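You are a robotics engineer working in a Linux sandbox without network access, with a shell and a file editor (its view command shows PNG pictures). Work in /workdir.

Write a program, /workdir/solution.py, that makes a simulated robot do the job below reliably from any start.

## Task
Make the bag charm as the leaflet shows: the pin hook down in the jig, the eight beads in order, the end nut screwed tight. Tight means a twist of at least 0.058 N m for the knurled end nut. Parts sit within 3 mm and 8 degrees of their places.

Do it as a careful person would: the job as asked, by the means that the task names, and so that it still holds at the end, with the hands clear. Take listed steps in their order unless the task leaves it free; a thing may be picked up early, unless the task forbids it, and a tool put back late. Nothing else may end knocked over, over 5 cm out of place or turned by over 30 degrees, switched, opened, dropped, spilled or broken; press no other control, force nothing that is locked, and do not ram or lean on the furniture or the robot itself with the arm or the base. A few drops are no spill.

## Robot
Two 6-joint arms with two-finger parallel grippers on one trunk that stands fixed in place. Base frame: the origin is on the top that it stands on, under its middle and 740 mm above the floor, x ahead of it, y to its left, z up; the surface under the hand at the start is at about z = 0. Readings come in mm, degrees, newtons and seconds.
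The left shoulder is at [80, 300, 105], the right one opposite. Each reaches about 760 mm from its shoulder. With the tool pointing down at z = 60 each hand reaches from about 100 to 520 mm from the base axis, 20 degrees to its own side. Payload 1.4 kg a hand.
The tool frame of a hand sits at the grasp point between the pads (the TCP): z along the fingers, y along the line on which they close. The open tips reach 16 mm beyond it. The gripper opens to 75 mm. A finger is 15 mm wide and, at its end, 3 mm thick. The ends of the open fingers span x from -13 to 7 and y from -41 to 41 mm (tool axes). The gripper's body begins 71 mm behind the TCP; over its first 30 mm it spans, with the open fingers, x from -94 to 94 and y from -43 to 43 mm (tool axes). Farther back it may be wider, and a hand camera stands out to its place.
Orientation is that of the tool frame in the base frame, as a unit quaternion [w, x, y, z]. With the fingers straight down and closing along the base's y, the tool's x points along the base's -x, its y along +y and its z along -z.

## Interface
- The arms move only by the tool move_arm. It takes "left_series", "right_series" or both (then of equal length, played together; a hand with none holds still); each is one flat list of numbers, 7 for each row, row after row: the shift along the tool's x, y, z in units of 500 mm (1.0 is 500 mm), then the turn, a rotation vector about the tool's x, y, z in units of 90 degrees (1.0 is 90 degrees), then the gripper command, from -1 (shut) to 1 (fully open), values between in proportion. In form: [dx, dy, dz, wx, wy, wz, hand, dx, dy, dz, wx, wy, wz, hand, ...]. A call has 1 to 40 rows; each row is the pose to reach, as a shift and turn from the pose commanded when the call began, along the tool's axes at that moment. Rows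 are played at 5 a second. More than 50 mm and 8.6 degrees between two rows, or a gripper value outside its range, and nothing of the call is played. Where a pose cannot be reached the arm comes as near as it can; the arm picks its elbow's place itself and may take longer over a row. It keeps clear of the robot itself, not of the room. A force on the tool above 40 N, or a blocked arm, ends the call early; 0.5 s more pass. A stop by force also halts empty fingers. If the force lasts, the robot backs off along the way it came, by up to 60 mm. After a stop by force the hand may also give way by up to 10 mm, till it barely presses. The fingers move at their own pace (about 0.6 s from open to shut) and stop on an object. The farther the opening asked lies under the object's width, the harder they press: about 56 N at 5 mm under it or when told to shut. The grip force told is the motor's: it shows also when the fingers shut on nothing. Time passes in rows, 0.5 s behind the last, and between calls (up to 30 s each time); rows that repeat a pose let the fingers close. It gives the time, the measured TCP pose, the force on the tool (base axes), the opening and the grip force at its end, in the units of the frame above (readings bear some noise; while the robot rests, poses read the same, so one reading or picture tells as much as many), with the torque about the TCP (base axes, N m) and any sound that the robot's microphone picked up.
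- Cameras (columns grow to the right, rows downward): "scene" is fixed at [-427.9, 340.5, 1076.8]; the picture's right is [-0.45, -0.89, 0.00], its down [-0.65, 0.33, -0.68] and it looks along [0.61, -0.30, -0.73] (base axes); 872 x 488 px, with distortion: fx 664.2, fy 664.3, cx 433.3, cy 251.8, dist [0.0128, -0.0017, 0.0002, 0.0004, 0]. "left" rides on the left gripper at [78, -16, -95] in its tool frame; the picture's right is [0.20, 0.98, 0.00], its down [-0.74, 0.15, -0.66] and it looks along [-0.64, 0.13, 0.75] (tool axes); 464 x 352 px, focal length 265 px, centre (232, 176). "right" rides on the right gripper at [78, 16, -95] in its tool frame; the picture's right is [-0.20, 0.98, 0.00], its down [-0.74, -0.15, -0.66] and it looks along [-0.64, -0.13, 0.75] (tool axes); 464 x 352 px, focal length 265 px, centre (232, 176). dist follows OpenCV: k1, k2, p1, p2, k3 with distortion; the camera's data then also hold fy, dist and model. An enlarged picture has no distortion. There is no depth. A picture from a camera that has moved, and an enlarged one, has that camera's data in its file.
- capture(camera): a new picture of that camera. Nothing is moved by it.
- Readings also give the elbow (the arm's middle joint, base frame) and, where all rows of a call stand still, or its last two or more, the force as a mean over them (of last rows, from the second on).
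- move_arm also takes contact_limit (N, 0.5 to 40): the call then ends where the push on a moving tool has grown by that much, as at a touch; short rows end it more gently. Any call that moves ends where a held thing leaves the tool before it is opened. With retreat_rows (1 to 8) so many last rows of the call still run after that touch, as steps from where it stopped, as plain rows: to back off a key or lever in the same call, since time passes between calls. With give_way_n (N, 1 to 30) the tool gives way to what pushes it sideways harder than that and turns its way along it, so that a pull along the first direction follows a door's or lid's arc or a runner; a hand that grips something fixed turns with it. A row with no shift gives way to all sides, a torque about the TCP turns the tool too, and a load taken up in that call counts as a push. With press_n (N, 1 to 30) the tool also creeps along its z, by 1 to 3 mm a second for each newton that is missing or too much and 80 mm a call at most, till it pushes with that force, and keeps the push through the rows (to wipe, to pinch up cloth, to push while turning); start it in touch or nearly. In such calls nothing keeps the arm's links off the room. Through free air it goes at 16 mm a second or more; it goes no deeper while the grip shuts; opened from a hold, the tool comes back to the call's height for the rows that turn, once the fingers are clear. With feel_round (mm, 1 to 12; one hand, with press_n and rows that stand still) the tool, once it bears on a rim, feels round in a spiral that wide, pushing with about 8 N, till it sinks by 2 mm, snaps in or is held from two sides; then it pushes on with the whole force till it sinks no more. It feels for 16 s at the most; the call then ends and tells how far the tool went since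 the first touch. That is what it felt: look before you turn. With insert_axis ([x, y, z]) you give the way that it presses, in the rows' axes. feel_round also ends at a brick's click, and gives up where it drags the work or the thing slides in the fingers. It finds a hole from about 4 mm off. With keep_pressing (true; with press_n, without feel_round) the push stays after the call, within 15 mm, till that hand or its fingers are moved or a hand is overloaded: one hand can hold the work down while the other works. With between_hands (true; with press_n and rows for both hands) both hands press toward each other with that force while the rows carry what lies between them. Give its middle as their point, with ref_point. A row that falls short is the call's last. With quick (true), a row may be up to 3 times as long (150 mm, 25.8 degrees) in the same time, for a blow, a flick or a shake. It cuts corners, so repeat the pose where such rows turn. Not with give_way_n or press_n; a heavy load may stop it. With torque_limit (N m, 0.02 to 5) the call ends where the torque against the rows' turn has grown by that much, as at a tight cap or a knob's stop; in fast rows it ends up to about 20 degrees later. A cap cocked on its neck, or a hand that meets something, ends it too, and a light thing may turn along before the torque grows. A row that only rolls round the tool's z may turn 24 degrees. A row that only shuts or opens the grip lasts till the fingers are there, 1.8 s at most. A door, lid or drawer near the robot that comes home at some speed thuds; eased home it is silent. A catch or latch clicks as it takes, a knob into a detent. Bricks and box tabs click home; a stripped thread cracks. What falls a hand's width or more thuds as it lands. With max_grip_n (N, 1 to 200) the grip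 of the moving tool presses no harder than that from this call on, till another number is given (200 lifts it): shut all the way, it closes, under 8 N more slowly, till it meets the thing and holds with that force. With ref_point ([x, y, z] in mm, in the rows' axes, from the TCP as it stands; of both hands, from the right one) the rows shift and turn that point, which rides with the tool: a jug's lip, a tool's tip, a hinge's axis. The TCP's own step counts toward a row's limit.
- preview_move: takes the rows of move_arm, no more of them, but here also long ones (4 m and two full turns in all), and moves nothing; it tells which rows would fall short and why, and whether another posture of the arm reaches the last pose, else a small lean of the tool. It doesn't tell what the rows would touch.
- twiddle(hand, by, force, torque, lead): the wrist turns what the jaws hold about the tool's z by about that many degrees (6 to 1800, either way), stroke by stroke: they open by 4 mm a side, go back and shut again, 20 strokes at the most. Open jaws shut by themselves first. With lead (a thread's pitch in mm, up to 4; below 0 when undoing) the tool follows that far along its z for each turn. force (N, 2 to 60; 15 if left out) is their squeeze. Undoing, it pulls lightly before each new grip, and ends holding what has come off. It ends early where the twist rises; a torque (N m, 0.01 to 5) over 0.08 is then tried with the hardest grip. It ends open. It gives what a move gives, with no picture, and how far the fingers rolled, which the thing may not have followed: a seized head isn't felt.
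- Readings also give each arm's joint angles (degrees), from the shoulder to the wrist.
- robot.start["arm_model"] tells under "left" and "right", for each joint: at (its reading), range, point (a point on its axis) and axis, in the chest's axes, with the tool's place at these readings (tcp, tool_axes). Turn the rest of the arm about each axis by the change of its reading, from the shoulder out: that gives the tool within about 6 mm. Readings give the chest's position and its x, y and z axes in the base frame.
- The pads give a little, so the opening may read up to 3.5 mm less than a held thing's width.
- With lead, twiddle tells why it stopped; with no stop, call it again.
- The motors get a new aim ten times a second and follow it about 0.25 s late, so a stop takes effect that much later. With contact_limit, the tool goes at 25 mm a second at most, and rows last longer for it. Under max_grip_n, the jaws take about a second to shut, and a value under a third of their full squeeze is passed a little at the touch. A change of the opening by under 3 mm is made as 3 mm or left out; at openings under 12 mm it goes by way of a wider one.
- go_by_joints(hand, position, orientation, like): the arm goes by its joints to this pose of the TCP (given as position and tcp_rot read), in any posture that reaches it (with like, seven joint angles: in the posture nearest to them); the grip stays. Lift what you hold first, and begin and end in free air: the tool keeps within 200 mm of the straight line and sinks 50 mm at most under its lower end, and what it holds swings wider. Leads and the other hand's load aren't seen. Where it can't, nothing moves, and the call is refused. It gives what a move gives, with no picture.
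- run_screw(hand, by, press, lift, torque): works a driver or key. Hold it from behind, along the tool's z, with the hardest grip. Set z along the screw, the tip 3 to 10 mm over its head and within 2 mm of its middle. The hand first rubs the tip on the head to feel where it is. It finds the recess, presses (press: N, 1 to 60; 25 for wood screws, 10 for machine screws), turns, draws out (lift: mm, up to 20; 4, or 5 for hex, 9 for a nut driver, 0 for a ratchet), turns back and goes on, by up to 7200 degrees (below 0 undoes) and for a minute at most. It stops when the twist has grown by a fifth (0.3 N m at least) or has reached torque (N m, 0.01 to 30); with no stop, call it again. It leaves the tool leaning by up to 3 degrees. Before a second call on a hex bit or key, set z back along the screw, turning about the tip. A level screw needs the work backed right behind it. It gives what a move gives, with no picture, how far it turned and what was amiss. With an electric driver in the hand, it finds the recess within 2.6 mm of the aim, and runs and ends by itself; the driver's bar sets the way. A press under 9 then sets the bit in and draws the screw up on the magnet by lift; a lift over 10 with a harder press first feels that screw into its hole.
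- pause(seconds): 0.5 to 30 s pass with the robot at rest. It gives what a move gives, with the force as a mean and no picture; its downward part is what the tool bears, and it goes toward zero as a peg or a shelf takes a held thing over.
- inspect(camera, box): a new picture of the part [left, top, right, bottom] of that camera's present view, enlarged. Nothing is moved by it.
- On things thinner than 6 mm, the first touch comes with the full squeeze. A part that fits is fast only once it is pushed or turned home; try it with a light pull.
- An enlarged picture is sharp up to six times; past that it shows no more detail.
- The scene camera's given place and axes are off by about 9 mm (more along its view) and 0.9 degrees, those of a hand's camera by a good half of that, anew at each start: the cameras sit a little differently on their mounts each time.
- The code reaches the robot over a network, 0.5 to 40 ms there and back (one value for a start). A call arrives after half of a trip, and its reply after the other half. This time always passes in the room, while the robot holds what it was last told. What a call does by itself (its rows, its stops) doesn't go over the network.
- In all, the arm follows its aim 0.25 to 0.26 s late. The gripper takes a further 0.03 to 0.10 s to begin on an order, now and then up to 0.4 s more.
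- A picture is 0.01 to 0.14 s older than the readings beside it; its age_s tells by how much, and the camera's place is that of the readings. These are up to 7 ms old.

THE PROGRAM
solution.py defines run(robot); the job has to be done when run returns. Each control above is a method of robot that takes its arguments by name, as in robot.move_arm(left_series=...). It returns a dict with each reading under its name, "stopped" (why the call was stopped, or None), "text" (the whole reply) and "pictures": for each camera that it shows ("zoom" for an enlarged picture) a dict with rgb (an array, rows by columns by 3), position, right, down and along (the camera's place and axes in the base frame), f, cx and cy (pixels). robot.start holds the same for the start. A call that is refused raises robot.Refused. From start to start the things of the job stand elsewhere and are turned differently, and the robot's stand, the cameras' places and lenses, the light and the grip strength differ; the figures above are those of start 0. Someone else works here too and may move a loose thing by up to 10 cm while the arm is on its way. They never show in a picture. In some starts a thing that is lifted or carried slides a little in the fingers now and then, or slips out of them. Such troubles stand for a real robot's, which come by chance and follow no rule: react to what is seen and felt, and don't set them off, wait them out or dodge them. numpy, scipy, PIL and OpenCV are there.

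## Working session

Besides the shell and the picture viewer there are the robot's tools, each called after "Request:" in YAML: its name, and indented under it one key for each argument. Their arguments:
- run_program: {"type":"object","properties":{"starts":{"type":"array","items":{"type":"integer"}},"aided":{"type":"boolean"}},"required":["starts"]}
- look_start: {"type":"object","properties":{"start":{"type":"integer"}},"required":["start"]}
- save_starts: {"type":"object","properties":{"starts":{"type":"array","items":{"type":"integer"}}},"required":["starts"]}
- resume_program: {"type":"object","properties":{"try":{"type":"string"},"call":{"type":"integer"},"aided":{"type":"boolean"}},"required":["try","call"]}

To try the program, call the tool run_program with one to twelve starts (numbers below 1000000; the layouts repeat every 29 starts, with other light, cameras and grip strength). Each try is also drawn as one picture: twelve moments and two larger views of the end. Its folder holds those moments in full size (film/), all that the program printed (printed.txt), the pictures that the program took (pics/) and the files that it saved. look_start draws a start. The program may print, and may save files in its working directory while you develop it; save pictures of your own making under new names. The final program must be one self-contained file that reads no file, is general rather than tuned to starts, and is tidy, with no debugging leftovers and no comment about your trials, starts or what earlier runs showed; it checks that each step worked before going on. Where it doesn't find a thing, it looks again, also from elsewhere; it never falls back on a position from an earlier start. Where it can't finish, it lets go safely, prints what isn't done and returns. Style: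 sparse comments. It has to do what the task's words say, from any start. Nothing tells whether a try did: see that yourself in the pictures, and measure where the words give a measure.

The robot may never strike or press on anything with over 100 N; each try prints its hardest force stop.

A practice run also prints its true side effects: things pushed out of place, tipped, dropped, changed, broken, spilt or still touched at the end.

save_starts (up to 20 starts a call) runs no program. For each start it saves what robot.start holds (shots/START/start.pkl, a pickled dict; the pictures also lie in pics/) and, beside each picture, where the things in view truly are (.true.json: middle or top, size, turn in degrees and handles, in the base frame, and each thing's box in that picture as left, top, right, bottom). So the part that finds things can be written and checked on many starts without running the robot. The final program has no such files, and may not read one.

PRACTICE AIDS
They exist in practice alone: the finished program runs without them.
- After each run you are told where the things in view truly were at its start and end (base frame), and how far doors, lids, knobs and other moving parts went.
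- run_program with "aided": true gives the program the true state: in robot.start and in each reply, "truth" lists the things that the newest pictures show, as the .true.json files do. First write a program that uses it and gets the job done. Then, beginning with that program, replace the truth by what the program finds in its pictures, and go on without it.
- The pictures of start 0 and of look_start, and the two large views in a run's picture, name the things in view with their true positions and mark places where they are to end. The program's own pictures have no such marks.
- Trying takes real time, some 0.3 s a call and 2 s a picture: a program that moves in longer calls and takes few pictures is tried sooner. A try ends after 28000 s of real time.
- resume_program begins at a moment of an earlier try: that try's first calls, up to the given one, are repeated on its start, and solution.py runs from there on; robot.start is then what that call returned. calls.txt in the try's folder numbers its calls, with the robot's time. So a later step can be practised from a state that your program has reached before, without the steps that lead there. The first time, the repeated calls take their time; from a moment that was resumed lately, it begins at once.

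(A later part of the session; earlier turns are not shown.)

```bash
cd /workdir; cat src/world.py src/kin.py
```

```text
# --------------------------------------------------------------- obstacles

LEAFLET_WIDTH, LEAFLET_LENGTH, LEAFLET_LEAN = 420.0, 297.0, 27 * DEG
# the camera mast and the arms' feet, as rods with a radius
POSTS = [(0 * UP, 44 * UP, 48), (0 * UP, np.array([-90.0, 0, 700]), 36)]
POSTS += [(shoulder(side) * [1, 1, 0], shoulder(side), 48) for side in SIDE]


def hand_spheres(side, opening):
    """The gripper as rows of x, y, z and radius in the tool's axes."""
    finger = [(14.4, (-3.5, 0.5, 4.4), 1.6), (10, (-7, -1, 4.6), 1.9), (5, (-11.5, -3.5, 4.6), 2.2),
              (-1, (-16, -6, 4.3), 2.6), (-8, (-20, -8, 3.5), 3.5), (-17, (-23, -10, 2), 6),
              (-30, (-30, -15, 0), 9), (-48, (-44, -23, -2), 13), (-64, (-84, -63, -33, -3), 13)]
    rows = [(x, s * (opening / 2 + r), z, r) for z, xs, r in finger for x in xs for s in (-1, 1)]
    rows += [(x, y, -86, 19) for x in (-77, -55, -33, -11) for y in (-26, 0, 26)]
    rows += [(-44, 0, -120, 34), (-44, 0, -166, 42), (85, -17 * SIDE[side], -104, 17),
             (50, -11 * SIDE[side], -110, 11), (15, -7 * SIDE[side], -115, 11)]
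    return np.array(rows, float)


def arm_spheres(points, R, hand):
    """Centres and radii of spheres that cover an arm: the hand's, those of the wrist's motor, and ten on the links."""
    upper, fore, wrist = np.moveaxis(np.diff(points[..., :4, None, :], axis=-3), -3, 0)
    outward = unit(np.cross(wrist, np.cross(upper, fore)))
    centres = [points[..., 4:, :] + hand[:, :3] @ np.swapaxes(R, -1, -2),
               points[..., 3:4, :] + np.array([[42], [72]]) * outward - 0.05 * wrist]
    radii = [hand[:, 3], [34, 34]]
    for link, shares, radius in ((2, (0, 0.5), 44), (1, (0, 0.2, 0.4, 0.6, 0.8), 44), (0, (0.3, 0.55, 0.8), 38)):
        a, b = points[..., link:link + 1, :], points[..., link + 1:link + 2, :]
        centres.append(a + np.array(shares)[:, None] * (b - a))
        radii.append([radius] * len(shares))
    return np.concatenate(centres, -2), np.concatenate(radii)


def to_box(points, centre, yaw, half):
    d = np.abs((points - centre) @ spin(2, yaw)) - half
    return norm(np.maximum(d, 0)) + np.minimum(d.max(-1), 0)


def to_rod(points, a, b, radius):
    along = np.clip((points - a) @ (b - a) / max((b - a) @ (b - a), 1e-9), 0, 1)
    return norm(points - a - along[..., None] * (b - a)) - radius


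def to_feet(points, plate=20.0):
    plates = [to_box(points, shoulder(side) * [1, 1, 0], 0.0, np.array([37, 102, plate])) for side in SIDE]
    return np.min(plates + [to_rod(points, *post) for post in POSTS], 0)


def to_leaflet(points, foot, yaw):
    """The leaflet's lower edge runs along its x through foot; it leans back toward its y."""
    x, y, z = np.moveaxis((points - foot) @ spin(2, yaw), -1, 0)
    d = np.stack([z * np.sin(LEAFLET_LEAN) - y * np.cos(LEAFLET_LEAN), np.abs(x) - LEAFLET_WIDTH / 2,
                  z - LEAFLET_LENGTH * np.cos(LEAFLET_LEAN)], -1)
    return norm(np.maximum(d, 0)) + np.minimum(d.max(-1), 0)


def find_path(start, goal, clearance, margin):
    """Joint-space corners of a short way that keeps the margin, except near its ends; None if there is none."""
    ends = clearance(np.array([start, goal])) - 1.0

    def clear(a, b):
        q = np.linspace(a, b, int(np.abs(b - a).sum() / (3 * DEG)) + 2)
        allowed = np.minimum(ends[0] + 150 * np.abs(q - start).max(1), ends[1] + 150 * np.abs(q - goal).max(1))
        return np.all(clearance(q) >= np.minimum(margin, allowed))

    def raised(q, by):
        return np.clip(q + by * np.array([0, -1.0, 0.2, 0.3, 0, 0]), [-9, -1.2, 0.6, -1.4, -9, -9], [9, 9, 2.9, 1.4, 9, 9])

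    ways = [[]]
    for by in np.array([6, 12, 20, 30, 45]) * DEG:
        ways += [[raised((start + goal) / 2, by)], [raised(start, by), raised(goal, by)]]
    rng = np.random.default_rng(0)
    for spread in np.linspace(10, 45, 300) * DEG:
        vias = np.array([start, goal]) + rng.normal(0, spread, (2, 6)) * [0.6, 1, 1, 1, 0.6, 0.6]
        vias = raised(vias, spread)
        if joint_room(vias).min() > 5:
            ways += [list(vias[:1]), list(vias[1:]), list(vias)]
    for vias in ways:
        path = [start] + vias + [goal]
        if all(clear(a, b) for a, b in zip(path, path[1:])):
            return path
    return None
"""Makes the beaded bag charm: pin into the jig, eight beads in order, end nut tight.

Lengths are in mm and angles in radians, unless a name or a call says degrees.
"""
import itertools
import re

import cv2
import numpy as np
from scipy import ndimage
from scipy.optimize import least_squares
from scipy.spatial.transform import Rotation

SIDE = {"left": 1, "right": -1}
OTHER = {"left": "right", "right": "left"}
DOWN = np.diag([-1.0, 1.0, -1.0])
X, Y, UP = np.eye(3)
DEG = np.pi / 180


class Trouble(Exception):
    """A step did not work."""


# ---------------------------------------------------------------- geometry

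def spin(axis, angle):
    angle = np.asarray(angle, float)
    i, j = (axis + 1) % 3, (axis + 2) % 3
    R = np.zeros(angle.shape + (3, 3))
    R[..., axis, axis] = 1
    R[..., i, i] = R[..., j, j] = np.cos(angle)
    R[..., j, i] = np.sin(angle)
    R[..., i, j] = -np.sin(angle)
    return R


def norm(v):
    return np.linalg.norm(v, axis=-1)


def unit(v):
    v = np.asarray(v, float)
    return v / np.maximum(norm(v), 1e-9)[..., None]


def turn(vector):
    return Rotation.from_rotvec(vector).as_matrix()


def rotvec(R):
    return Rotation.from_matrix(R).as_rotvec()


def across(v, direction):
    return v - (v @ direction) * direction


def meeting_point(eyes, rays):
    flat = [np.eye(3) - np.outer(ray, ray) for ray in rays]
    return np.linalg.solve(sum(flat), sum(P @ eye for P, eye in zip(flat, eyes)))


def wrap(angle, period=2 * np.pi):
    return (angle + period / 2) % period - period / 2


def bearing(v):
    return np.arctan2(v[..., 1], v[..., 0])


def angle_between(a, b):
    return np.arccos(np.clip(np.sum(unit(a) * unit(b), -1), -1, 1))


def axes_along(z):
    """The least turn that brings the vertical to z."""
    axis = np.cross(UP, z)
    return turn((unit(axis) if norm(axis) > 1e-9 else X) * angle_between(UP, z))


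def orient(heading, tilt):
    """Tool axes: the closing line level, the fingers leaning ahead by tilt."""
    return spin(2, heading) @ spin(1, -np.asarray(tilt)) @ DOWN


def grid(*ranges):
    return [g.ravel() for g in np.meshgrid(*ranges, indexing="ij")]


# -------------------------------------------------------------- kinematics

UPPER_ARM = np.array([0, 0, 264.0])
FOREARM = np.array([245.0, 0, 60])
WRIST = np.array([0, 0, -74.0])
HAND = np.array([-44, 0, -166.3])


def shoulder(side):
    return np.array([60.0, 300.0 * SIDE[side], 105.0])


def chain(side, q):
    """Shoulder, elbow, wrist, wrist centre and TCP, and the tool's axes."""
    q = np.moveaxis(np.asarray(q, float), -1, 0)
    R = spin(2, q[0])
    points = [shoulder(side) + R @ (20 * X)]
    for pitch, link in ((q[1], UPPER_ARM), (q[2] - np.pi / 2, FOREARM), (q[3] - np.pi / 2, WRIST)):
        R = R @ spin(1, pitch)
        points.append(points[-1] + R @ link)
    R = R @ spin(0, -q[4]) @ spin(2, -q[5])
    points.append(points[-1] + R @ HAND)
    return np.stack(points, -2), R @ DOWN


def fk(side, q):
    points, R = chain(side, q)
    return points[..., 4, :], R


def ik(side, p, R):
    """Joint angles for a pose, and their least distance from a limit in degrees."""
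    R = R @ DOWN
    c = p - R @ HAND - shoulder(side)
    yaw = bearing(c)
    M = spin(2, -yaw) @ R
    pitch = np.arctan2(M[..., 0, 2], M[..., 2, 2])
    x = norm(c[..., :2]) - 20 - WRIST[2] * np.sin(pitch)
    z = c[..., 2] - WRIST[2] * np.cos(pitch)
    upper, fore = norm(UPPER_ARM), norm(FOREARM)
    stretch = (x * x + z * z - upper ** 2 - fore ** 2) / (2 * upper * fore)
    bend = np.arccos(np.clip(stretch, -1, 1))
    lean = np.arctan2(x, z) - np.arctan2(fore * np.sin(bend), upper + fore * np.cos(bend))
    elbow = bend + np.arctan2(FOREARM[2], FOREARM[0])
    q = np.stack([yaw, lean, elbow, pitch + np.pi - lean - elbow,
                  np.arcsin(np.clip(M[..., 1, 2], -1, 1)), -np.arctan2(M[..., 1, 0], M[..., 1, 1])], -1)
    return q, joint_room(q)


def joint_room(q):
    low, high = np.array([[-148, -88, 24, -88, -88, -118], [148, 118, 175, 88, 88, 118]])
    return np.minimum(q / DEG - low, high - q / DEG).min(-1)


def gravity_load(side, q):
    """Rough torque of the arm's weight about each joint, in N m."""
    points, R = chain(side, q)
    q = np.asarray(q)
    across = spin(2, q[..., 0]) @ Y
    wrist_axis = -spin(2, q[..., 0]) @ spin(1, q[..., 1:4].sum(-1) - np.pi) @ X
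    axes = [across, across, across, wrist_axis, R[..., 2]]
    P = np.moveaxis(points, -2, 0)
    masses = [(1.4, (P[0] + P[1]) / 2), (1.0, (P[1] + P[2]) / 2), (0.45, (P[2] + P[3]) / 2),
              (0.4, P[3] + R @ [0, 0, 20]), (0.6, P[3] + R @ [8, 0, 90])]
    load = [sum(m * np.sum(np.cross(c - P[min(j, 3)], -UP) * axes[j], -1) for m, c in masses[j:])
            for j in range(5)]
    return 9.81e-3 * np.stack([0 * load[0]] + load, -1)
```

```bash
cd /workdir; cat src/arm.py src/scene.py
```

```text
# -------------------------------------------------------------------- arms

def picture_axes(picture):
    axes = np.array([picture["right"], picture["down"], picture["along"]], float).T
    return Rotation.from_matrix(axes).as_matrix()


class Arm:
    """One arm with its camera. Joint angles are the motors'; poses are true ones, by the calibration."""

    # joint offsets, sag per N m, camera shift and turn, shift and tilt of the arm's foot, wrist play
    USUAL = np.r_[np.array([0, 0.4, 0, 0, 0, 0, 0, 0.03, 0.08, 0.2, 0.6, 0]) * DEG, np.zeros(6), 2.7, 0, 0,
                  np.array([0, -0.9, 0.3]) * DEG]
    SPREAD = np.r_[np.array([1, 0.7, 0.7, 2.8, 1.8, 3, 0.001, 0.06, 0.1, 0.4, 0.6, 0.3]) * DEG, 3.5, 3.5, 9.0,
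                   [0.5 * DEG] * 3, 3.5, 3.0, 3.0, np.array([0.35, 0.4, 0.2]) * DEG]

    def __init__(self, robot, side):
        self.robot, self.side = robot, side
        self.errors = self.USUAL.copy()
        self.reading = robot.start
        self.aim = self.read_pose()
        self.grip, self.load, self.refused = self.opening, np.zeros((0, 4)), []
        picture = robot.start["pictures"][side]
        p, R = self.aim
        self.mount = R.T @ (picture["position"] - p), R.T @ picture_axes(picture)

    @property
    def opening(self):
        return self.reading[self.side + "_opening"]

    def read_pose(self):
        w, *xyz = self.reading[self.side + "_tcp_rot"]
        return np.array(self.reading[self.side + "_position"]), Rotation.from_quat(xyz + [w]).as_matrix()

    @property
    def joints(self):
        return ik(self.side, *self.read_pose())[0]

    @property
    def aimed_joints(self):
        return ik(self.side, *self.aim)[0]

    @property
    def pose(self):
        return self.pose_at(self.joints)

    @property
    def aimed_pose(self):
        return self.pose_at(self.aimed_joints)

    def joint_error(self, q, errors):
        load = gravity_load(self.side, q)
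        return errors[:6] + errors[6:12] * load + np.eye(6)[4] * errors[23] * np.tanh(load / 0.1)

    def foot(self, errors):
        place, tilt = shoulder(self.side) * [1, 1, 0], turn([*errors[21:23], 0])
        return place + errors[18:21] + 235 * errors[3] * X - tilt @ place, tilt

    def links(self, q, errors=None):
        errors = self.errors if errors is None else errors
        points, R = chain(self.side, q + self.joint_error(q, errors))
        shift, tilt = self.foot(errors)
        return shift + points @ tilt.T, tilt @ R

    def pose_at(self, q, errors=None):
        points, R = self.links(q, errors)
        return points[..., 4, :], R

    def reach(self, p, R):
        """Joint angles for a pose, and the room that the motors have left there in degrees."""
        shift, tilt = self.foot(self.errors)
        bent, room = ik(self.side, (p - shift) @ tilt, tilt.T @ R)
        q = bent - self.joint_error(bent - self.joint_error(bent - self.errors[:6], self.errors), self.errors)
        return q, np.minimum(joint_room(q), room + 3)

    def spheres(self, q, opening):
        return arm_spheres(*self.links(q), np.r_[hand_spheres(self.side, opening), self.load])

    def camera_in_tool(self, errors=None):
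        errors = self.errors if errors is None else errors
        return self.mount[0] + self.mount[1] @ errors[12:15], self.mount[1] @ turn(errors[15:18])

    def camera_pose(self, q, errors=None):
        p, R = self.pose_at(q, errors)
        shift, axes = self.camera_in_tool(errors)
        return p + R @ shift, R @ axes

    def picture_joints(self, picture):
        R = picture_axes(picture) @ self.mount[1].T
        return ik(self.side, picture["position"] - R @ self.mount[0], R)[0]

    def rows(self, joints, grip):
        (p, R), (points, axes) = self.aim, fk(self.side, joints)
        rows = np.c_[(points - p) @ R / 500, rotvec(R.T @ axes) / (np.pi / 2),
                     np.full(len(joints), np.clip(grip / 37.5 - 1, -1, 1))]
        return {self.side + "_series": rows.ravel().tolist()}

    def may_pass(self, joints, grip, vias=()):
        """Whether the robot's own guard lets the arm take all of these joint angles, coming by way of the vias."""
        corners = [self.aimed_joints, *vias, joints[0]]
        lead = np.concatenate([np.linspace(a, b, 30 // (len(vias) + 1)) for a, b in zip(corners, corners[1:])])
        text = self.robot.preview_move(**self.rows(np.r_[lead, joints], grip))["text"]
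        short = re.search(r"fall short: row ([\d, ]+)", text)
        return not short or int(short[1].split(",")[-1]) <= len(lead)

    def play(self, joints, grip=None, **options):
        """Plays joint angles as rows."""
        self.grip = self.grip if grip is None else grip
        for first in range(0, len(joints), 40):
            part = joints[first:first + 40]
            self.reading = self.robot.move_arm(**self.rows(part, self.grip), **options)
            self.aim, why, text = fk(self.side, part[-1]), self.reading["stopped"], self.reading["text"]
            if why or (self.strayed(2.5) and "out of reach" in text):
                self.refused.append(part[-1])
                self.aim = self.read_pose()
                raise Trouble(why or "the arm did not get to a pose")

    def strayed(self, by):
        p, R = self.read_pose()
        return norm(p - self.aim[0]) + 150 * norm(rotvec(R.T @ self.aim[1])) > by

    def pace(self, joints, step):
        """Rows along a finely sampled way: even steps, eased at both ends."""
        points, axes = fk(self.side, joints)
        turns = norm(rotvec(np.swapaxes(axes[:-1], 1, 2) @ axes[1:]))
        cost = np.maximum(norm(np.diff(points, axis=0)) / step, turns / min(7.5 * DEG, step * 0.5 * DEG))
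        cost = np.r_[0, np.cumsum(cost + 1e-9)]
        count = int(np.ceil(cost[-1])) + 1
        speed = np.ones(count)
        speed[[0, -1]] = 0.5
        at = np.cumsum(speed) / speed.sum() * cost[-1]
        return np.stack([np.interp(at, cost, j) for j in joints.T], 1)

    def follow(self, corners, step, grip):
        corners = [self.aimed_joints] + list(corners)
        fine = np.concatenate([np.linspace(a, b, 40) for a, b in zip(corners, corners[1:])])
        self.play(self.pace(fine, step), grip)
        if self.strayed(10):
            self.aim = self.read_pose()

    def way_to(self, p, R):
        """The joint angles along a straight way of the aim; None if it leaves the arm's reach."""
        p0, R0 = self.aimed_pose
        share = np.linspace(0, 1, 30)[:, None]
        joints, room = self.reach(p0 + share * (p - p0), R0 @ turn(share * rotvec(R0.T @ R)))
        return None if room.min() < min(0, room[0] - 0.5) else joints

    def line(self, p, R, step=12.0):
        joints = self.way_to(p, R)
        if joints is None:
            raise Trouble("a pose is out of reach")
        self.play(self.pace(joints, step))

    def shift(self, by, swing=(0, 0, 0), step=12.0):
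        p, R = self.aimed_pose
        self.line(p + by, turn(swing) @ R, step)

    def may_shift(self, by):
        p, R = self.aimed_pose
        joints = self.way_to(p + by, R)
        return joints is not None and self.may_pass(joints[2::3], self.grip)

    def back_off(self, by):
        """Draws the hand back along its fingers, or as nearly so as the joints and the robot's guard allow."""
        R = self.aimed_pose[1]
        for length, slant in itertools.product((by, by / 2), (0, 0.4, -0.4, 1, -1, 2.5)):
            way = length * unit(slant * np.sign(R[2, 0]) * R[:, 0] - R[:, 2])
            if way[2] > -1 and self.may_shift(way):
                return self.shift(way)

    def go(self, p, R, tolerance=0.7, tries=3, step=12.0):
        """Moves straight until the pose that is read is the given one."""
        start = self.aimed_pose
        for _ in range(tries):
            self.shift(p - self.pose[0], rotvec(R @ self.pose[1].T), step)
            if self.strayed(30) or "leant on" in self.reading["text"]:
                self.refused.append(self.aimed_joints)
                self.line(*start)
                raise Trouble("the arm is blocked")
            if norm(p - self.pose[0]) < tolerance:
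                return

    def set_grip(self, opening, **options):
        self.play(np.array([self.aimed_joints] * 2), opening, **options)

    def twist(self, count):
        """The torque on the tool about the vertical, as a mean of so many readings."""
        readings = [self.reading] + [self.robot.pause(seconds=0.5) for _ in range(count - 1)]
        return np.mean([reading[self.side + "_torque"][2] for reading in readings])


# --------------------------------------------------------------- the bench

class Part:
    def __init__(self, kind, pose):
        self.kind, (self.p, self.R) = kind, pose
        self.placed = False

    @property
    def pose(self):
        return self.p, self.R

    def spheres(self):
        return np.array([[0, 0, 0, 0.6 * max(self.kind.width, self.kind.height)]])

    def distance(self, points):
        x, y, z = np.moveaxis((points - self.p) @ self.R, -1, 0)
        half = self.kind.width / 2
        if self.kind.square:
            return to_box(np.stack([x, y, z], -1), 0, 0.0, half)
        d = np.stack([np.hypot(x, y) - half + 2, np.abs(z) - self.kind.height / 2 + 2], -1)
        return norm(np.maximum(d, 0)) + np.minimum(d.max(-1), 0) - 2


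class Pin(Part):
    def __init__(self, pose):
        super().__init__(PIN, pose)

    def spheres(self):
        return np.array([(0, 0, z, 9) for z in np.arange(-19, PIN_TIP, 16)])

    def at(self, z):
        return self.p + z * self.R[:, 2]

    def distance(self, points):
        hook = to_box((points - self.p) @ self.R, -12.5 * UP, 0.0, np.array([8.8, 6, 15.5]))
        return np.minimum(hook, to_rod(points, self.p, self.at(PIN_TIP), 1.5))


def to_fixture(points, pose, boxes):
    """Distance to boxes (x, y, half length, half width, height) that stand on the table."""
    local = (points - pose[0]) @ pose[1]
    return np.min([to_box(local, np.array([x, y, 0]), 0.0, np.array(half)) for x, y, *half in boxes], 0)


BOARD_BOXES = [(0, 0, 85, 60, 10)] + [(x, y, 1.5, 1.5, 16) for x in (-55, 0, 55) for y in (-30, 30)]
CLUTTER_TOP = 85.0
WALL = 535.0        # how far behind the jig the wall runs, on the leaflet's side
JIG_BOXES = [(0, 0, 40, 25, JIG_TOP), (0, 0, 62, 13, 3), (-51, 0, 5, 5, 6), (51, 0, 5, 5, 6)]
REST_BOXES = [(0, 0, 65, 20, 6), (-50, 0, 5, 20, 25), (50, 0, 5, 20, 25)]


def coarse_spheres(side, q):
    centres, radii = arm_spheres(*chain(side, q), hand_spheres(side, 75))
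    keep = (radii > 8) | (np.arange(len(radii)) % 5 == 0)
    return centres[..., keep, :], radii[keep]


def between_arms(side, q, others_q):
    """How far two arms are from where the robot's own guard would keep them apart."""
    (centres, radii), (others, sizes) = coarse_spheres(side, q), coarse_spheres(OTHER[side], others_q)
    return ((norm(centres[..., None, :] - others) - sizes).min(-1) - radii).min(-1) - 52


def leeway(arm, q, other=None, daring=0.0):
    """How far the arm is from where the robot's own guard, going by the motors' angles, would halt it."""
    centres, radii = coarse_spheres(arm.side, q)
    hand, reach = centres[..., :-10, :], radii[:-10] - daring
    gaps = [to_rod(centres, *post) - radii - margin + min(daring, 20) for post, margin in zip(POSTS, (20, 16))] + [to_feet(hand) - reach - 16]
    gaps += [to_rod(hand, *post) - reach - 28 for post in POSTS[2:]]
    gaps.append((norm(hand[..., None, :] - centres[..., None, -3:, :]) - radii[-3:]).min(-1) - reach - 10)
    wrist = chain(arm.side, q)[0][..., 3:4, :] - shoulder(arm.side)
    gaps.append(np.sum(wrist * (spin(2, q[..., :1]) @ X), -1) - 45)     # over the shoulder a pose does not settle the joints
    column = shoulder(arm.side) * [1, -1, 1]
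    gaps.append(to_rod(centres, column, column + 180 * UP, 40) - radii - 48 + daring)
    return np.minimum(np.concatenate(gaps, -1).min(-1), between_arms(arm.side, q, other.joints) + daring if other else np.inf)


class Bench:
    """The cameras, the arms and what is known of the things on the table."""

    def __init__(self, robot):
        self.robot = robot
        self.arms = {side: Arm(robot, side) for side in SIDE}
        self.scene = FixedCamera(robot.start["pictures"]["scene"])
        self.cameras = [self.scene] + list(self.arms.values())
        self.tables = {}
        for camera in self.cameras:
            self.note_table(camera, robot.start["pictures"][camera.side]["rgb"])
        self.leaflet, self.leaflet_doubt = None, 70.0
        self.boards, self.jig, self.rest, self.clutter = [], None, None, None
        self.pin, self.parts, self.views = None, [], []
        self.grasp, self.tight, self.daring = None, False, 0.0
        self.setbacks, self.rng = 0, np.random.default_rng(0)

    def whim(self, count=None):
        """Noise on merits that grows with the setbacks in a step, so that it is not tried the same way again."""
        return self.rng.normal(0, 0.08 * min(max(self.setbacks - 1, 0), 4), count)

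    def other(self, arm):
        return self.arms[OTHER[arm.side]]

    def add(self, part):
        if part.kind is PIN:
            self.pin = part
        else:
            self.parts.append(part)

    def remove(self, part):
        self.pin = None if part is self.pin else self.pin
        self.parts = [other for other in self.parts if other is not part]

    def charm(self):
        """The parts that are in place, from the pin up."""
        return [part for part in [self.pin] + self.parts if part is not None and part.placed]

    def stack_top(self):
        """How far up the pin the beads reach."""
        return COLLAR + sum(part.kind.height for part in self.charm()[1:] if part.kind is not NUT)

    def levels(self, low):
        """The shapes and heights of the collar and the parts on the pin that reach above low."""
        parts = [(part.kind, (part.p - self.pin.p)[2]) for part in self.charm()[1:]]
        return [(DISC, 0.0)] * bool(low < COLLAR) + [(kind.shape, z) for kind, z in parts if z + kind.height / 2 > low]

    def note_table(self, camera, rgb):
        colour = table_colour(rgb)
        if colour is not None:
            self.tables.setdefault(camera.side, []).append(colour)

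    def make_view(self, camera, picture):
        seen = self.tables.get(camera.side) or sum(self.tables.values(), [])
        view = View(camera, picture, np.median(seen, 0))
        view.hands = [(arm, view.joints if arm is camera else arm.joints, arm.opening) for arm in self.arms.values()]
        view.update()
        return view

    def capture(self, camera):
        picture = self.robot.capture(camera=camera.side)["pictures"][camera.side]
        self.note_table(camera, picture["rgb"])
        return self.make_view(camera, picture)

    def zoom(self, camera, uv, factor):
        size = np.array(self.robot.start["pictures"][camera.side]["rgb"].shape[1::-1])
        half = size / (2 * np.clip(factor, 1, 6))
        uv = np.clip(uv, half, size - half)
        box = np.r_[uv - half, uv + half].round(2).tolist()
        return self.make_view(camera, self.robot.inspect(camera=camera.side, box=box)["pictures"]["zoom"])

    def close_up(self, camera, place, radius):
        """An enlarged picture of what lies within radius of a place."""
        picture = self.robot.start["pictures"][camera.side]
        eye, axes = camera.camera_pose(camera.joints)
        v = (place - eye) @ axes
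        uv = v[:2] / v[2] * picture["f"] + [picture["cx"], picture["cy"]]
        return self.zoom(camera, uv, len(picture["rgb"]) / 2 / (radius * picture["f"] * norm(v) / v[2] ** 2))

    def hidden(self, view):
        """The pixels in which the robot or the leaflet may show."""
        mask = paint_hull(view, leaflet_points(*self.leaflet, self.leaflet_doubt / 2))
        for arm, q, opening in view.hands:
            mask |= paint_spheres(view, *arm.spheres(q, opening))
        for a, b, radius in POSTS:
            mask |= paint_spheres(view, np.linspace(a, b, int(norm(b - a) / 25) + 2), np.full(99, radius))
        if view.camera is self.scene:
            dark = cv2.blur(view.rgb[..., 0], (5, 5)) < 0.6 * np.exp(view.table[0])
            size = int(view.f / 35)
            mask |= cv2.dilate(cv2.erode(dark.astype(np.uint8), np.ones((size, size))), np.ones((2 * size,) * 2)) > 0
        return mask

    def fixtures(self):
        found = [(board, BOARD_BOXES) for board in self.boards] + [(self.jig, JIG_BOXES), (self.rest, REST_BOXES)]
        return [(pose, boxes) for pose, boxes in found if pose is not None]

    def ground(self, p):
        """The level of what lies under a point."""
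        under = [boxes[0][4] for pose, boxes in self.fixtures() if to_fixture(p * [1, 1, 0], pose, boxes[:1]) < 0]
        return max(under, default=0.0)

    def distance(self, points, without=()):
        """From points to the nearest thing that is not an arm."""
        foot, yaw = self.leaflet
        slide = spin(2, yaw) @ X * self.leaflet_doubt
        d = [to_leaflet(points, foot + s * slide, yaw) - self.leaflet_doubt / 4 for s in (-1, 1)]
        d += [to_feet(points, 20.0 if self.daring < 20 else 3.0), points[..., 2] - (CLUTTER_TOP if self.clutter is None else 0)]
        d = np.min(d, 0)
        if self.jig is not None:
            centre, R = self.jig
            d = np.minimum(d, WALL - (points - centre) @ R[:, 1] * np.sign((foot - centre) @ R[:, 1]))
        low = points[..., 2] < 90
        for pose, boxes in self.fixtures():
            if not any(pose is thing for thing in without):
                near = low & (norm(points - pose[0]) < 190)
                d[near] = np.minimum(d[near], to_fixture(points[near], pose, boxes))
        if self.clutter is not None and not any(self.clutter is thing for thing in without):
            d = np.minimum(d, np.hypot(Mosaic.at(self.clutter, points), np.maximum(points[..., 2] - CLUTTER_TOP, 0)))
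        for thing in self.parts + [self.pin]:
            if thing is not None and not any(thing is other for other in without):
                near = norm(points - thing.p) < (260 if thing is self.pin else 90)
                d[near] = np.minimum(d[near], thing.distance(points[near]))
        return d

    def clearance(self, arm, q, opening=None, without=()):
        """The least gap between the arm and anything else: as it is, or empty at the given opening."""
        if opening is None:
            hand = np.r_[hand_spheres(arm.side, max(arm.opening, arm.grip)), arm.load]
        else:
            hand = hand_spheres(arm.side, opening)
        centres, radii = arm_spheres(*arm.links(q), hand)
        room = (self.distance(centres[..., :-3, :], without) - 1.15 * radii[:-3]).min(-1)
        other = None if any(self.other(arm) is thing for thing in without) else self.other(arm)
        if other:
            bulky = (radii > 8) | (np.arange(len(radii)) % 5 == 0)
            room = np.minimum(room, (self.to_arm(other, centres[..., bulky, :]) - radii[bulky]).min(-1) - 15)
        for refused in arm.refused:
            room = np.minimum(room, 8 * (np.abs(q - refused).max(-1) / DEG - 4))
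        return np.minimum(room, 4 * leeway(arm, q, other, self.daring))

    def to_arm(self, arm, points, q=None):
        centres, radii = arm.spheres(arm.joints if q is None else q, arm.opening)
        bulky = (radii > 5) | (np.arange(len(radii)) % 5 == 0)
        return (norm(points[..., None, :] - centres[bulky]) - radii[bulky]).min(-1)

    def sight(self, eyes, target, arms, without=(), skip=5.0):
        """How clear the lines from eyes to the target are: the least gap beside them, per distance from it."""
        steps = skip + np.array([0, 3, 7, 12, 20, 30, 45, 60, 80, 100, 125, 150, 180, 220, 270, 330, 400, 480])
        steps = np.minimum(steps, norm(eyes - target)[..., None] - 40)
        points = target + unit(eyes - target)[..., None, :] * steps[..., None]
        gaps = np.min([self.distance(points, without)] + [self.to_arm(arm, points) for arm in arms], 0)
        return (gaps / np.minimum(steps, 60)).min(-1)

    def make_room(self, arm, q, margin):
        """Parks the other arm if it is empty and in the way of these joint angles, or of any in a row of them."""
        other = self.other(arm)
        if not len(other.load) and (self.clearance(arm, q) < np.minimum(self.clearance(arm, q, without=[other]), margin)).any():
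            self.park(other, q)

    def way(self, arm, q, margin):
        return find_path(arm.joints, q, lambda qs: self.clearance(arm, qs), margin)

    def steer(self, arm, q, margin, grip=75):
        """Takes the arm to these joint angles if a way keeps the margin, slower on a tight one; the grip may narrow."""
        path = self.way(arm, q, margin)
        if path:
            arm.follow(path[1:], min(1.7 * margin, 36.0), min(grip, arm.grip))
        return bool(path)

    def travel(self, arm, q, margin=22.0, grip=None):
        """Takes the arm to these joint angles and this grip; the other arm gives way if it has to."""
        grip = arm.grip if grip is None else grip
        self.make_room(arm, q, margin)
        if not self.steer(arm, q, margin, grip):
            if not len(self.other(arm).load):
                self.park(self.other(arm), q)
            if not any(self.steer(arm, q, share * margin, grip) for share in (0.8, 0.5)):
                raise Trouble("no clear way for the arm")
        if grip > arm.grip:
            arm.set_grip(grip)

    def polar_pose(self, arm, inward, radius, height, swing, tilt):
        """Joints for a pose given about the shoulder (degrees), drawn in until it is clear; or None."""
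        direction = -SIDE[arm.side] * inward * DEG
        radii = np.arange(radius, 130, -20.0)
        points = shoulder(arm.side) * [1, 1, 0] + radii[:, None] * (spin(2, direction) @ X) + height * UP
        q, room = arm.reach(points, orient(direction - SIDE[arm.side] * swing * DEG, tilt * DEG))
        good = np.flatnonzero((room > 4) & (self.clearance(arm, q) > 18))
        return q[good[0]] if len(good) else None

    def park(self, arm, others_goal=None):
        """Folds the arm beside its foot, or else stretches it away, clear of where the other arm is to go."""
        other = self.other(arm)
        goals = np.reshape([] if others_goal is None else others_goal, (-1, 6))
        for radius, inward in itertools.product((190, 370), (-60, -80, -30, 0, 30, 60, -110, 90)):
            q = self.polar_pose(arm, inward, radius, 190, 0, 15 if radius < 300 else 25)
            if q is None:
                continue
            centres, radii = arm.spheres(q, arm.opening)
            if all((self.to_arm(other, centres, goal) - radii).min() > 65 for goal in goals):
                if np.abs(q - arm.joints).max() < 3 * DEG or self.steer(arm, q, 22.0) or self.steer(arm, q, 11.0):
                    return
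                raise Trouble("no clear way for the arm")
        if len(goals) and leeway(other, goals, arm, self.daring).min() < min(-10, leeway(other, goals, None, self.daring).min()):
            other.refused.append(goals[-1])
            raise Trouble("the arms are in each other's way")

    def viewpoint(self, arm, target, merit, ranges, without, skip):
        """The merit of the best place for the arm's camera, how clear the sight is there, and its joint angles.

        Where room is short, the target may come to lie at a side of the picture.
        """
        other = self.other(arm)
        busy = len(other.load) > 0
        sides = (0, -0.62, 0.62) if busy or self.setbacks else 0
        heading, tilt, far, side = grid(np.arange(0, 360, 10) * DEG, np.arange(-20, 75, 10) * DEG, ranges, sides)
        R, (place, axes) = orient(heading, tilt), arm.camera_in_tool()
        way = np.einsum("nij,nj->ni", R @ axes, unit(side[:, None] * X + [0, -0.17, 1]))
        eye = target - far[:, None] * way
        q, room = arm.reach(eye - R @ place, R)
        keep = (room > 6) & ((eye - R @ place)[:, 2] > 60)
        keep[keep] = self.clearance(arm, q[keep], 75, [] if busy else [other]) > 22
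        if not keep.any():
            return -np.inf, -1, None
        q, eye, far, way, side = q[keep], eye[keep], far[keep], way[keep], side[keep]
        clear = np.minimum(self.sight(eye, target, [other] * busy, without, skip), 0.15)
        score = merit(-way) + 8 * clear - far / 700 - side ** 2 - 0.15 * np.abs(q - arm.joints).max(1) + self.whim(len(q))
        best = np.argsort(-score)[:40]
        if busy:
            score[best] += self.clearance(arm, np.linspace(arm.joints, q[best], 9)[1:-1], 75).min(0) > 5
        return score.max(), clear[score.argmax()], q[score.argmax()]

    def look(self, target, merit, ranges=(190, 240, 300, 370), without=(), skip=5.0, either=False):
        """Points an empty hand's camera at the target from the direction with most merit; gives that arm.

        The arm that is better placed is taken if it sees the target clearly, unless either is asked for.
        """
        options = {}
        for arm in sorted(self.arms.values(), key=lambda arm: abs(norm((target - shoulder(arm.side))[:2]) - 300)):
            if not len(arm.load) and (either or all(clear < 0.1 for _, clear, _ in options.values())):
                options[arm] = self.viewpoint(arm, target, merit, ranges, without, skip)
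        arm = max(options, key=lambda arm: options[arm][0])
        (_, clear, q), other = options[arm], self.other(arm)
        if q is None:
            raise Trouble("no place to look from")
        if self.sight(arm.camera_pose(q)[0], target, [other], without, skip) < clear - 0.01:
            self.park(other, q)
        if np.abs(q - arm.joints).max() > 4 * DEG or arm.grip < 70:
            self.travel(arm, q, grip=75)
        return arm
```

```bash
cd /workdir; cat src/plan.py
```

```text
# ---------------------------------------------------------------- planning

LIFT, RETREAT = 50.0, 40.0


class Grasp:
    """How an arm holds a part: the part's place and axes in the tool's axes."""

    def __init__(self, arm, part, p, R, width, opening):
        self.arm, self.part, self.p, self.R = arm, part, p, R
        self.width, self.opening, self.home = width, opening, None

    def tool(self, p, R):
        """The tool's pose that gives the part this pose."""
        R = R @ self.R.T
        return p - R @ self.p, R

    def held(self):
        p, R = self.arm.pose
        return p + R @ self.p, R @ self.R

    @property
    def pads(self):
        p, R = self.arm.pose
        return p + 12 * R[:, 2]

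    def slip(self, p, R):
        """How far the pads would have moved on the part if it had this pose."""
        place, axes = self.held()
        return norm((self.pads - p) @ R - (self.pads - place) @ axes)

    def holds(self):
        return max(min(self.width, self.part.kind.width) - 4.5, 0.8) < self.arm.opening < self.width + 2.5

    def note(self, p, R):
        """Takes this as the part's present pose."""
        place, axes = self.arm.pose
        self.p, self.R = (p - place) @ axes, axes.T @ R
        spheres = self.part.spheres()
        self.arm.load = np.c_[self.p + spheres[:, :3] @ self.R.T, spheres[:, 3]]

    def bring(self, p, R, **options):
        self.arm.go(*self.tool(p, R), **options)


def ways_to_take(part, anyhow):
    """Tool axes in the part's axes, the point on its axis to grip and the width there.

    Taken anyhow, it may be held by its ends or by a hand that is rolled to reach far, and a cube may be met askew.
    """
    kind, tilts = part.kind, np.arange(-180, 180, 5) * DEG
    if kind is PIN:
        around, tilt, station = grid(np.arange(0, 360, 10) * DEG, tilts, [36.0, 50, 65, 80, 95])
        return orient(around, tilt), station, np.full(len(tilt), kind.width)
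    axes = orient(*grid(np.arange(0, 360, 90 if kind.square else 10) * DEG, tilts))
    ways = [(axes, kind.width)]
    if anyhow:
        ways += [(spin(0, s * np.pi / 2) @ orient(0.0, tilts), kind.height) for s in (-1, 1)]
    if anyhow and kind.square:
        ways += [(part.R.T @ spin(2, s * 18 * DEG) @ part.R @ axes, 1.26 * kind.width) for axes, _ in ways for s in (-1, 1)]
    elif anyhow:
        heading, tilt, roll = grid(*[np.arange(*span) * DEG for span in ((-90, 90, 7.5), (47.5, 56, 1.25), (-30, 31, 5))])
        ways.append((part.R.T @ orient(heading, tilt) @ spin(2, roll), kind.width))
    widths = np.concatenate([np.full(len(axes), width) for axes, width in ways])
    return np.concatenate([axes for axes, _ in ways]), np.zeros(len(widths)), widths


def lift_from(arm, p):
    """The way up from a place; at arm's length it slants inward, beside the arm's foot outward."""
    outward = (p - shoulder(arm.side)) * [1, 1, 0]
    return LIFT * UP + unit(outward) * np.interp(norm(outward), [70, 130, 610, 810], [20, 0, 0, -100])[..., None]


def grasps(bench, arm, part, anyhow, without):
    """The ways in which the arm can take the part where it lies, with their merits."""
    axes, station, width = ways_to_take(part, anyhow)
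    way, depth = grid(np.flatnonzero((part.R @ axes)[:, 2, 2] < (-0.56 if anyhow else -0.67)), [9.0, 11, 12.5, 14, 14.8])
    R = part.R @ axes[way]
    point = np.c_[np.where(R[:, 2, 0] > 0.3, -1.5, np.interp(depth, [9, 15], [-1.5, 1.5])), 0 * depth, depth]
    hold = point - station[way, None] * axes[way, 2]
    p = part.p - np.einsum("nij,nj->ni", R, hold)
    up = lift_from(arm, p)
    q, room = arm.reach(np.array([p, p - 15 * R[..., 2], p - LIFT * R[..., 2], p + 0.3 * up, p + up]), R)
    room, gap, play = room.min(0), np.zeros(len(p)), np.zeros(len(p))
    without = [part, bench.other(arm), *without]
    deepest = np.full(len(axes), np.inf)
    for size, deep in itertools.product(np.unique(width), np.unique(depth)):
        test = np.flatnonzero((room > 4) & (width[way] == size) & (depth == deep) & (deepest[way] > deep - 2.2))
        for slack in (-3.0, 5.0, 9.0, 16.0)[part.placed:]:
            found = bench.clearance(arm, q[0, test], size + slack + 3, without)
            test, found = test[found > 1], found[found > 1]
            clear = bench.clearance(arm, q[1:, test], size + slack + 3, without).min(0) > 2
            test = test[clear]
            gap[test], play[test] = found[clear], slack
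        deepest[way[test]] = np.minimum(deepest[way[test]], deep)
    merit = (0.2 * np.minimum(gap, 4) + 0.08 * play + 0.03 * np.minimum(room, 25) - 0.25 * np.maximum(depth - 10, 0)
             - 0.01 * station[way] - 2 * np.abs(R[:, 2, 1]) - 0.3 * np.maximum(width[way] - part.kind.width, 0))
    merit[play > 0] += 0.08 * np.minimum(leeway(arm, q[0, play > 0]), 15)
    return [(merit[i], Grasp(arm, part, hold[i], axes[way[i]].T, width[way[i]], width[way[i]] + play[i]))
            for i in np.flatnonzero(play > 0)]


def placing(bench, grasp, axes, places, need, merit=0.0):
    """The best of these axes for taking the part down through the places, the first `need` at least.

    Gives its merit, the axes, the first place and the last clear one; or None.
    A part that is already held gets by with less room.
    """
    arm = grasp.arm
    least_room, least_gap = (1.5, -0.5) if len(arm.load) else (5, 1.5)
    places = np.broadcast_to(places, (len(axes),) + np.shape(places)[-2:])
    p, R = grasp.tool(places, axes[:, None])
    q, room = arm.reach(p, R)
    room = np.minimum.accumulate(np.minimum(room, arm.reach(p[:, -1:] - RETREAT * R[..., 2], R)[1] + 3), 1)
    merit = merit + 0.03 * np.minimum(room[:, need - 1], 25) + 0.2 * np.minimum(room[:, need - 1] - 5, 0)
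    merit += bench.whim(len(merit))
    rows = np.flatnonzero((room[:, need - 1] > least_room) & (merit > -5))
    rows = rows[np.argsort(-merit[rows])[:24]]
    gap = np.minimum.accumulate(bench.clearance(arm, q[rows], grasp.width + 10, [grasp.part, bench.other(arm)]), 1)
    count = np.maximum(np.sum((gap > 1.5) & (room[rows] > 5), 1), need)
    options = [(merit[i] + 0.005 * norm(places[i, n - 1] - places[i, 0]) + 0.1 * min(clear, 5),
                axes[i], places[i, 0], places[i, n - 1])
               for i, n, clear in zip(rows, count, gap[:, need - 1]) if clear > least_gap]
    return max(options, key=lambda option: option[0], default=None)


def permitted(grasp, vias):
    """Whether the robot's guard lets the hand go in, with a little to spare, and lift the part."""
    arm, (p, R) = grasp.arm, grasp.tool(*grasp.part.pose)
    nearest = min((foot for foot, _, _ in POSTS), key=lambda foot: norm(foot - p))
    steps = np.array([-LIFT * R[:, 2], -15 * R[:, 2], 2.5 * unit(nearest - p), lift_from(arm, p)])
    return arm.may_pass(arm.reach(p + steps, R)[0], grasp.opening, vias)


def pegged_to(bench, part):
    """The board on one of whose pegs a loose bead sits, or None."""
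    for board in bench.boards if part.kind is not PIN else ():
        if to_fixture(part.p * [1, 1, 0], board, BOARD_BOXES[1:]) < part.kind.width / 2 - 2.5:
            return board
    return None


def propping(bench, grasp, board):
    """The merit and the pose of the other hand's shut fingers that hold a board down beside a grasp; or None."""
    helper, (centre, axes), bead = bench.other(grasp.arm), board, grasp.part.p * [1, 1, 0]
    side, heading, tilt = grid(*[np.arange(0, 360, 20) * DEG] * 2, np.array([-35, -30, 30]) * DEG)
    spots, R = bead + 30 * spin(2, side) @ X, orient(heading, tilt)
    p = spots + (BOARD_TOP + 3) * UP - 16 * R[..., 2]
    q, room = helper.reach(np.array([p, p - 45 * R[..., 2], p - 90 * R[..., 2]]), R)
    inside = (BOARD_HALF - np.abs((spots - centre) @ axes)[:, :2]).min(1)
    good = (room > 5).all(0) & (inside > 8) & (to_fixture(spots, board, BOARD_BOXES[1:]) > 12)
    good[good] = bench.clearance(helper, q[:, good], 0, [grasp.arm, grasp.part, board]).min(0) > 3
    apart = np.full(len(p), -99.0)
    apart[good] = between_arms(helper.side, q[:, good], grasp.arm.reach(*grasp.tool(*grasp.part.pose))[0]).mean(0)
    merit = np.minimum(apart, 10) / 10 + inside / 40
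    best = merit.argmax()
    return (merit[best], p[best], R[best]) if apart[best] > -30 else None


def plan(bench, part, goal, anyhow=False, without=()):
    """The best grasp from which goal(grasp) finds a placing, or None."""
    best = {}
    for arm in bench.arms.values():
        options, vias = sorted(grasps(bench, arm, part, anyhow, without), key=lambda option: -option[0]), []
        if options and bench.daring:
            p, R = options[0][1].tool(*part.pose)
            vias = (bench.way(arm, arm.reach(p - LIFT * R[:, 2], R)[0], 15.0) or [])[1:]
        for merit, grasp in options:
            pose = np.r_[grasp.R[:, 2], grasp.R[:, 0], grasp.p @ grasp.R[:, 2] // 15] if part.kind is PIN else grasp.R[:, 2]
            key = arm, tuple(np.round(pose, 2))
            if key not in best and (not bench.daring or permitted(grasp, vias)):
                best[key] = merit, grasp
    leaning = {arm: 3 * bench.whim() for arm in bench.arms.values()}
    options = [(merit + found[0] + leaning[grasp.arm], grasp)
               for merit, grasp in best.values() for found in [goal(grasp)] if found]
    return max(options, key=lambda option: option[0], default=(0, None))[1]


def watch_merit(bench, grasp):
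    """An arm whose foot is near the jig has little room to look at what the other one holds there."""
    return 0.025 * min(norm((bench.jig[0] - shoulder(bench.other(grasp.arm).side))[:2]) - 320, 0)


def into_jig(bench):
    centre, R = bench.jig
    places = centre + (JIG_TOP + np.array([[50], [35], [15], [0]])) * UP
    return lambda grasp: placing(bench, grasp, R @ spin(2, [0, np.pi]), places, 4, watch_merit(bench, grasp))


def slant_merit(grasp):
    return -1.5 * np.abs(grasp.R[0, 2] * np.sign(grasp.R[2, 2]) - 0.45)


def onto_pin(bench, kind, seat):
    """The goal of a bead whose middle is to come to this height on the pin."""
    axes = bench.jig[1] @ spin(2, np.arange(0, 360, 90 if kind.square else 10) * DEG)
    axes = np.r_[axes, axes @ spin(0, np.pi)]
    heights = np.arange(seat, PIN_TIP + kind.height / 2 + 32, 6.0)[::-1]
    need = np.sum(heights > PIN_TIP - kind.height / 2 - 10)
    places = bench.pin.p + heights[:, None] * bench.pin.R[:, 2]
    return lambda grasp: placing(bench, grasp, axes, places, need, slant_merit(grasp) + watch_merit(bench, grasp))


def clear_turns(bench, grasp, place):
    """The longest clockwise row of yaws that a part held upright can take at a place and above it."""
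    arm, yaws = grasp.arm, np.arange(0, -720, -5) * DEG
    p, R = grasp.tool(place + np.array([[[0]], [[15]], [[32]]]) * UP, spin(2, yaws[:72]))
    q, room = arm.reach(p, R)
    good = (room > 5).all(0) & (arm.reach(p[0] - 25 * R[..., 2], R)[1] > 2)
    if good.any():
        good[good] = bench.clearance(arm, q[:, good], grasp.opening, [grasp.part, bench.pin, bench.other(arm)]).min(0) > 1.5
    rows = ndimage.label(np.tile(good, 2))[0]
    yaws = yaws[rows == np.bincount(rows, rows > 0).argmax()] if good.any() else yaws[:0]
    return yaws[max(0, len(yaws) - 29) // 2:][:29]


def onto_thread(bench, place):
    """The goal of the nut: over the pin, with room to turn it clockwise."""
    def goal(grasp):
        yaws = clear_turns(bench, grasp, place)
        merit = len(yaws) / 20 + slant_merit(grasp) + watch_merit(bench, grasp)
        return (merit, spin(2, yaws[1]), place + 30 * UP, place) if len(yaws) > 8 else None
    return goal


def crown_grasp(bench, part, place):
    """A grasp of the charm's top at a place that leaves room to turn, and its yaws."""
    options = [Grasp(arm, part, 13.3 * UP, orient(0.0, tilt * DEG).T, part.kind.width, 26.0)
               for tilt in (30, 25, 35, 40) for arm in bench.arms.values()]
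    options = [(grasp, clear_turns(bench, grasp, place)) for grasp in options]
    grasp, yaws = max(options, key=lambda option: min(len(option[1]), 22))
    if len(yaws) < 9:
        raise Trouble("there is no room at the top of the charm")
    return grasp, yaws


def free_spot(bench, arm, part):
    inward, radius = grid(np.arange(-40, 100, 5) * DEG, np.arange(220, 400, 20.0))
    spots = shoulder(arm.side) * [1, 1, 0] + radius[:, None] * (spin(2, -SIDE[arm.side] * inward) @ X)
    radii = np.arange(0, 130 if part.kind is PIN else 80, 12)
    heights = bench.distance(spots[:, None, None] + np.array([ring(r, 24, 24) for r in radii]), [part]).min(2)
    return spots[np.argmax(np.cumprod(heights > 22, 1).sum(1) - norm(spots - bench.jig[0]) / 200)]


def lies_free(bench, pin, spot, ways):
    """Whether the pin, laid about a spot in these directions, has bare table under it."""
    return bench.distance(spot + 24 * UP + np.arange(-95, 96, 10)[:, None] * ways[..., None, :], [pin]).min(-1) > 22


def handy_way(bench, arm, spot, part):
    """The direction in which a part lies best at a spot: away from the arm, or for the pin one that lets it reach the jig."""
    outward = unit((spot - shoulder(arm.side)) * [1, 1, 0])
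    for angle in (90, -90, 125, -125, 0, 180) if part.kind is PIN else ():
        way = spin(2, -SIDE[arm.side] * angle * DEG) @ outward
        laid = Pin(lying_pin(spot + 4.5 * UP, way, np.pi / 2))
        if lies_free(bench, part, spot, way) and plan(bench, laid, into_jig(bench), without=[part]):
            return way, 1.0
    return outward, 0.2 if part.kind is PIN else 1.0


def onto_table(bench, part):
    """The goal of a part that is put down in a free place, upright or lying so that it can be taken well."""
    spots = {arm: free_spot(bench, arm, part) for arm in bench.arms.values()}
    ways = {arm: handy_way(bench, arm, spot, part) for arm, spot in spots.items()}
    heading, tilt = grid(np.arange(0, 360, 15) * DEG, np.arange(-45, 46, 5) * DEG)
    kind, is_pin = part.kind, part.kind is PIN

    def goal(grasp):
        axes, (way, worth) = orient(heading, tilt) @ grasp.R, ways[grasp.arm]
        if 0.1 < abs(grasp.R[1, 2]) < 0.9 and not is_pin:
            axes = np.r_[axes, spin(2, np.unique(heading)) @ part.R]
        axis = axes[..., 2]
        slant, along = np.arccos(np.clip(axis[:, 2], -1, 1)) / DEG, unit(axis[:, :2]) @ way[:2]
        if kind.name not in ("nut", "pin"):
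            slant, along = np.minimum(slant, 180 - slant), np.abs(along)
        merit = np.select([slant < (0 if is_pin else 16), np.abs(slant - 90) < (3 if is_pin else 31), slant > 170],
                          [4 - slant / 10, 2 * worth * along - np.abs(slant - 90) / 20, -9.0 if is_pin else -3.0], -9.0)
        if is_pin:
            merit[merit > -5] -= 3.0 * ~lies_free(bench, part, spots[grasp.arm], axis[merit > -5])
        low = np.full(len(axes), 7.5) if is_pin else -(axes[:, 2] @ kind.shape.points.T).min(1)
        places = spots[grasp.arm] - 60 * is_pin * axis[:, None] + (low[:, None] + [LIFT, 20, 6, 3.5, 1.5])[..., None] * UP
        found = placing(bench, grasp, axes, places, 5, merit)
        return placing(bench, grasp, axes, places, 3, merit) if found is None and len(grasp.arm.load) else found
    return goal


def back_home(grasp):
    """The goal of a part that goes back with the hand to where that took it."""
    p, R = grasp.home
    place = p + R @ grasp.p
    return 0.0, R @ grasp.R, place + lift_from(grasp.arm, p), place + UP
```

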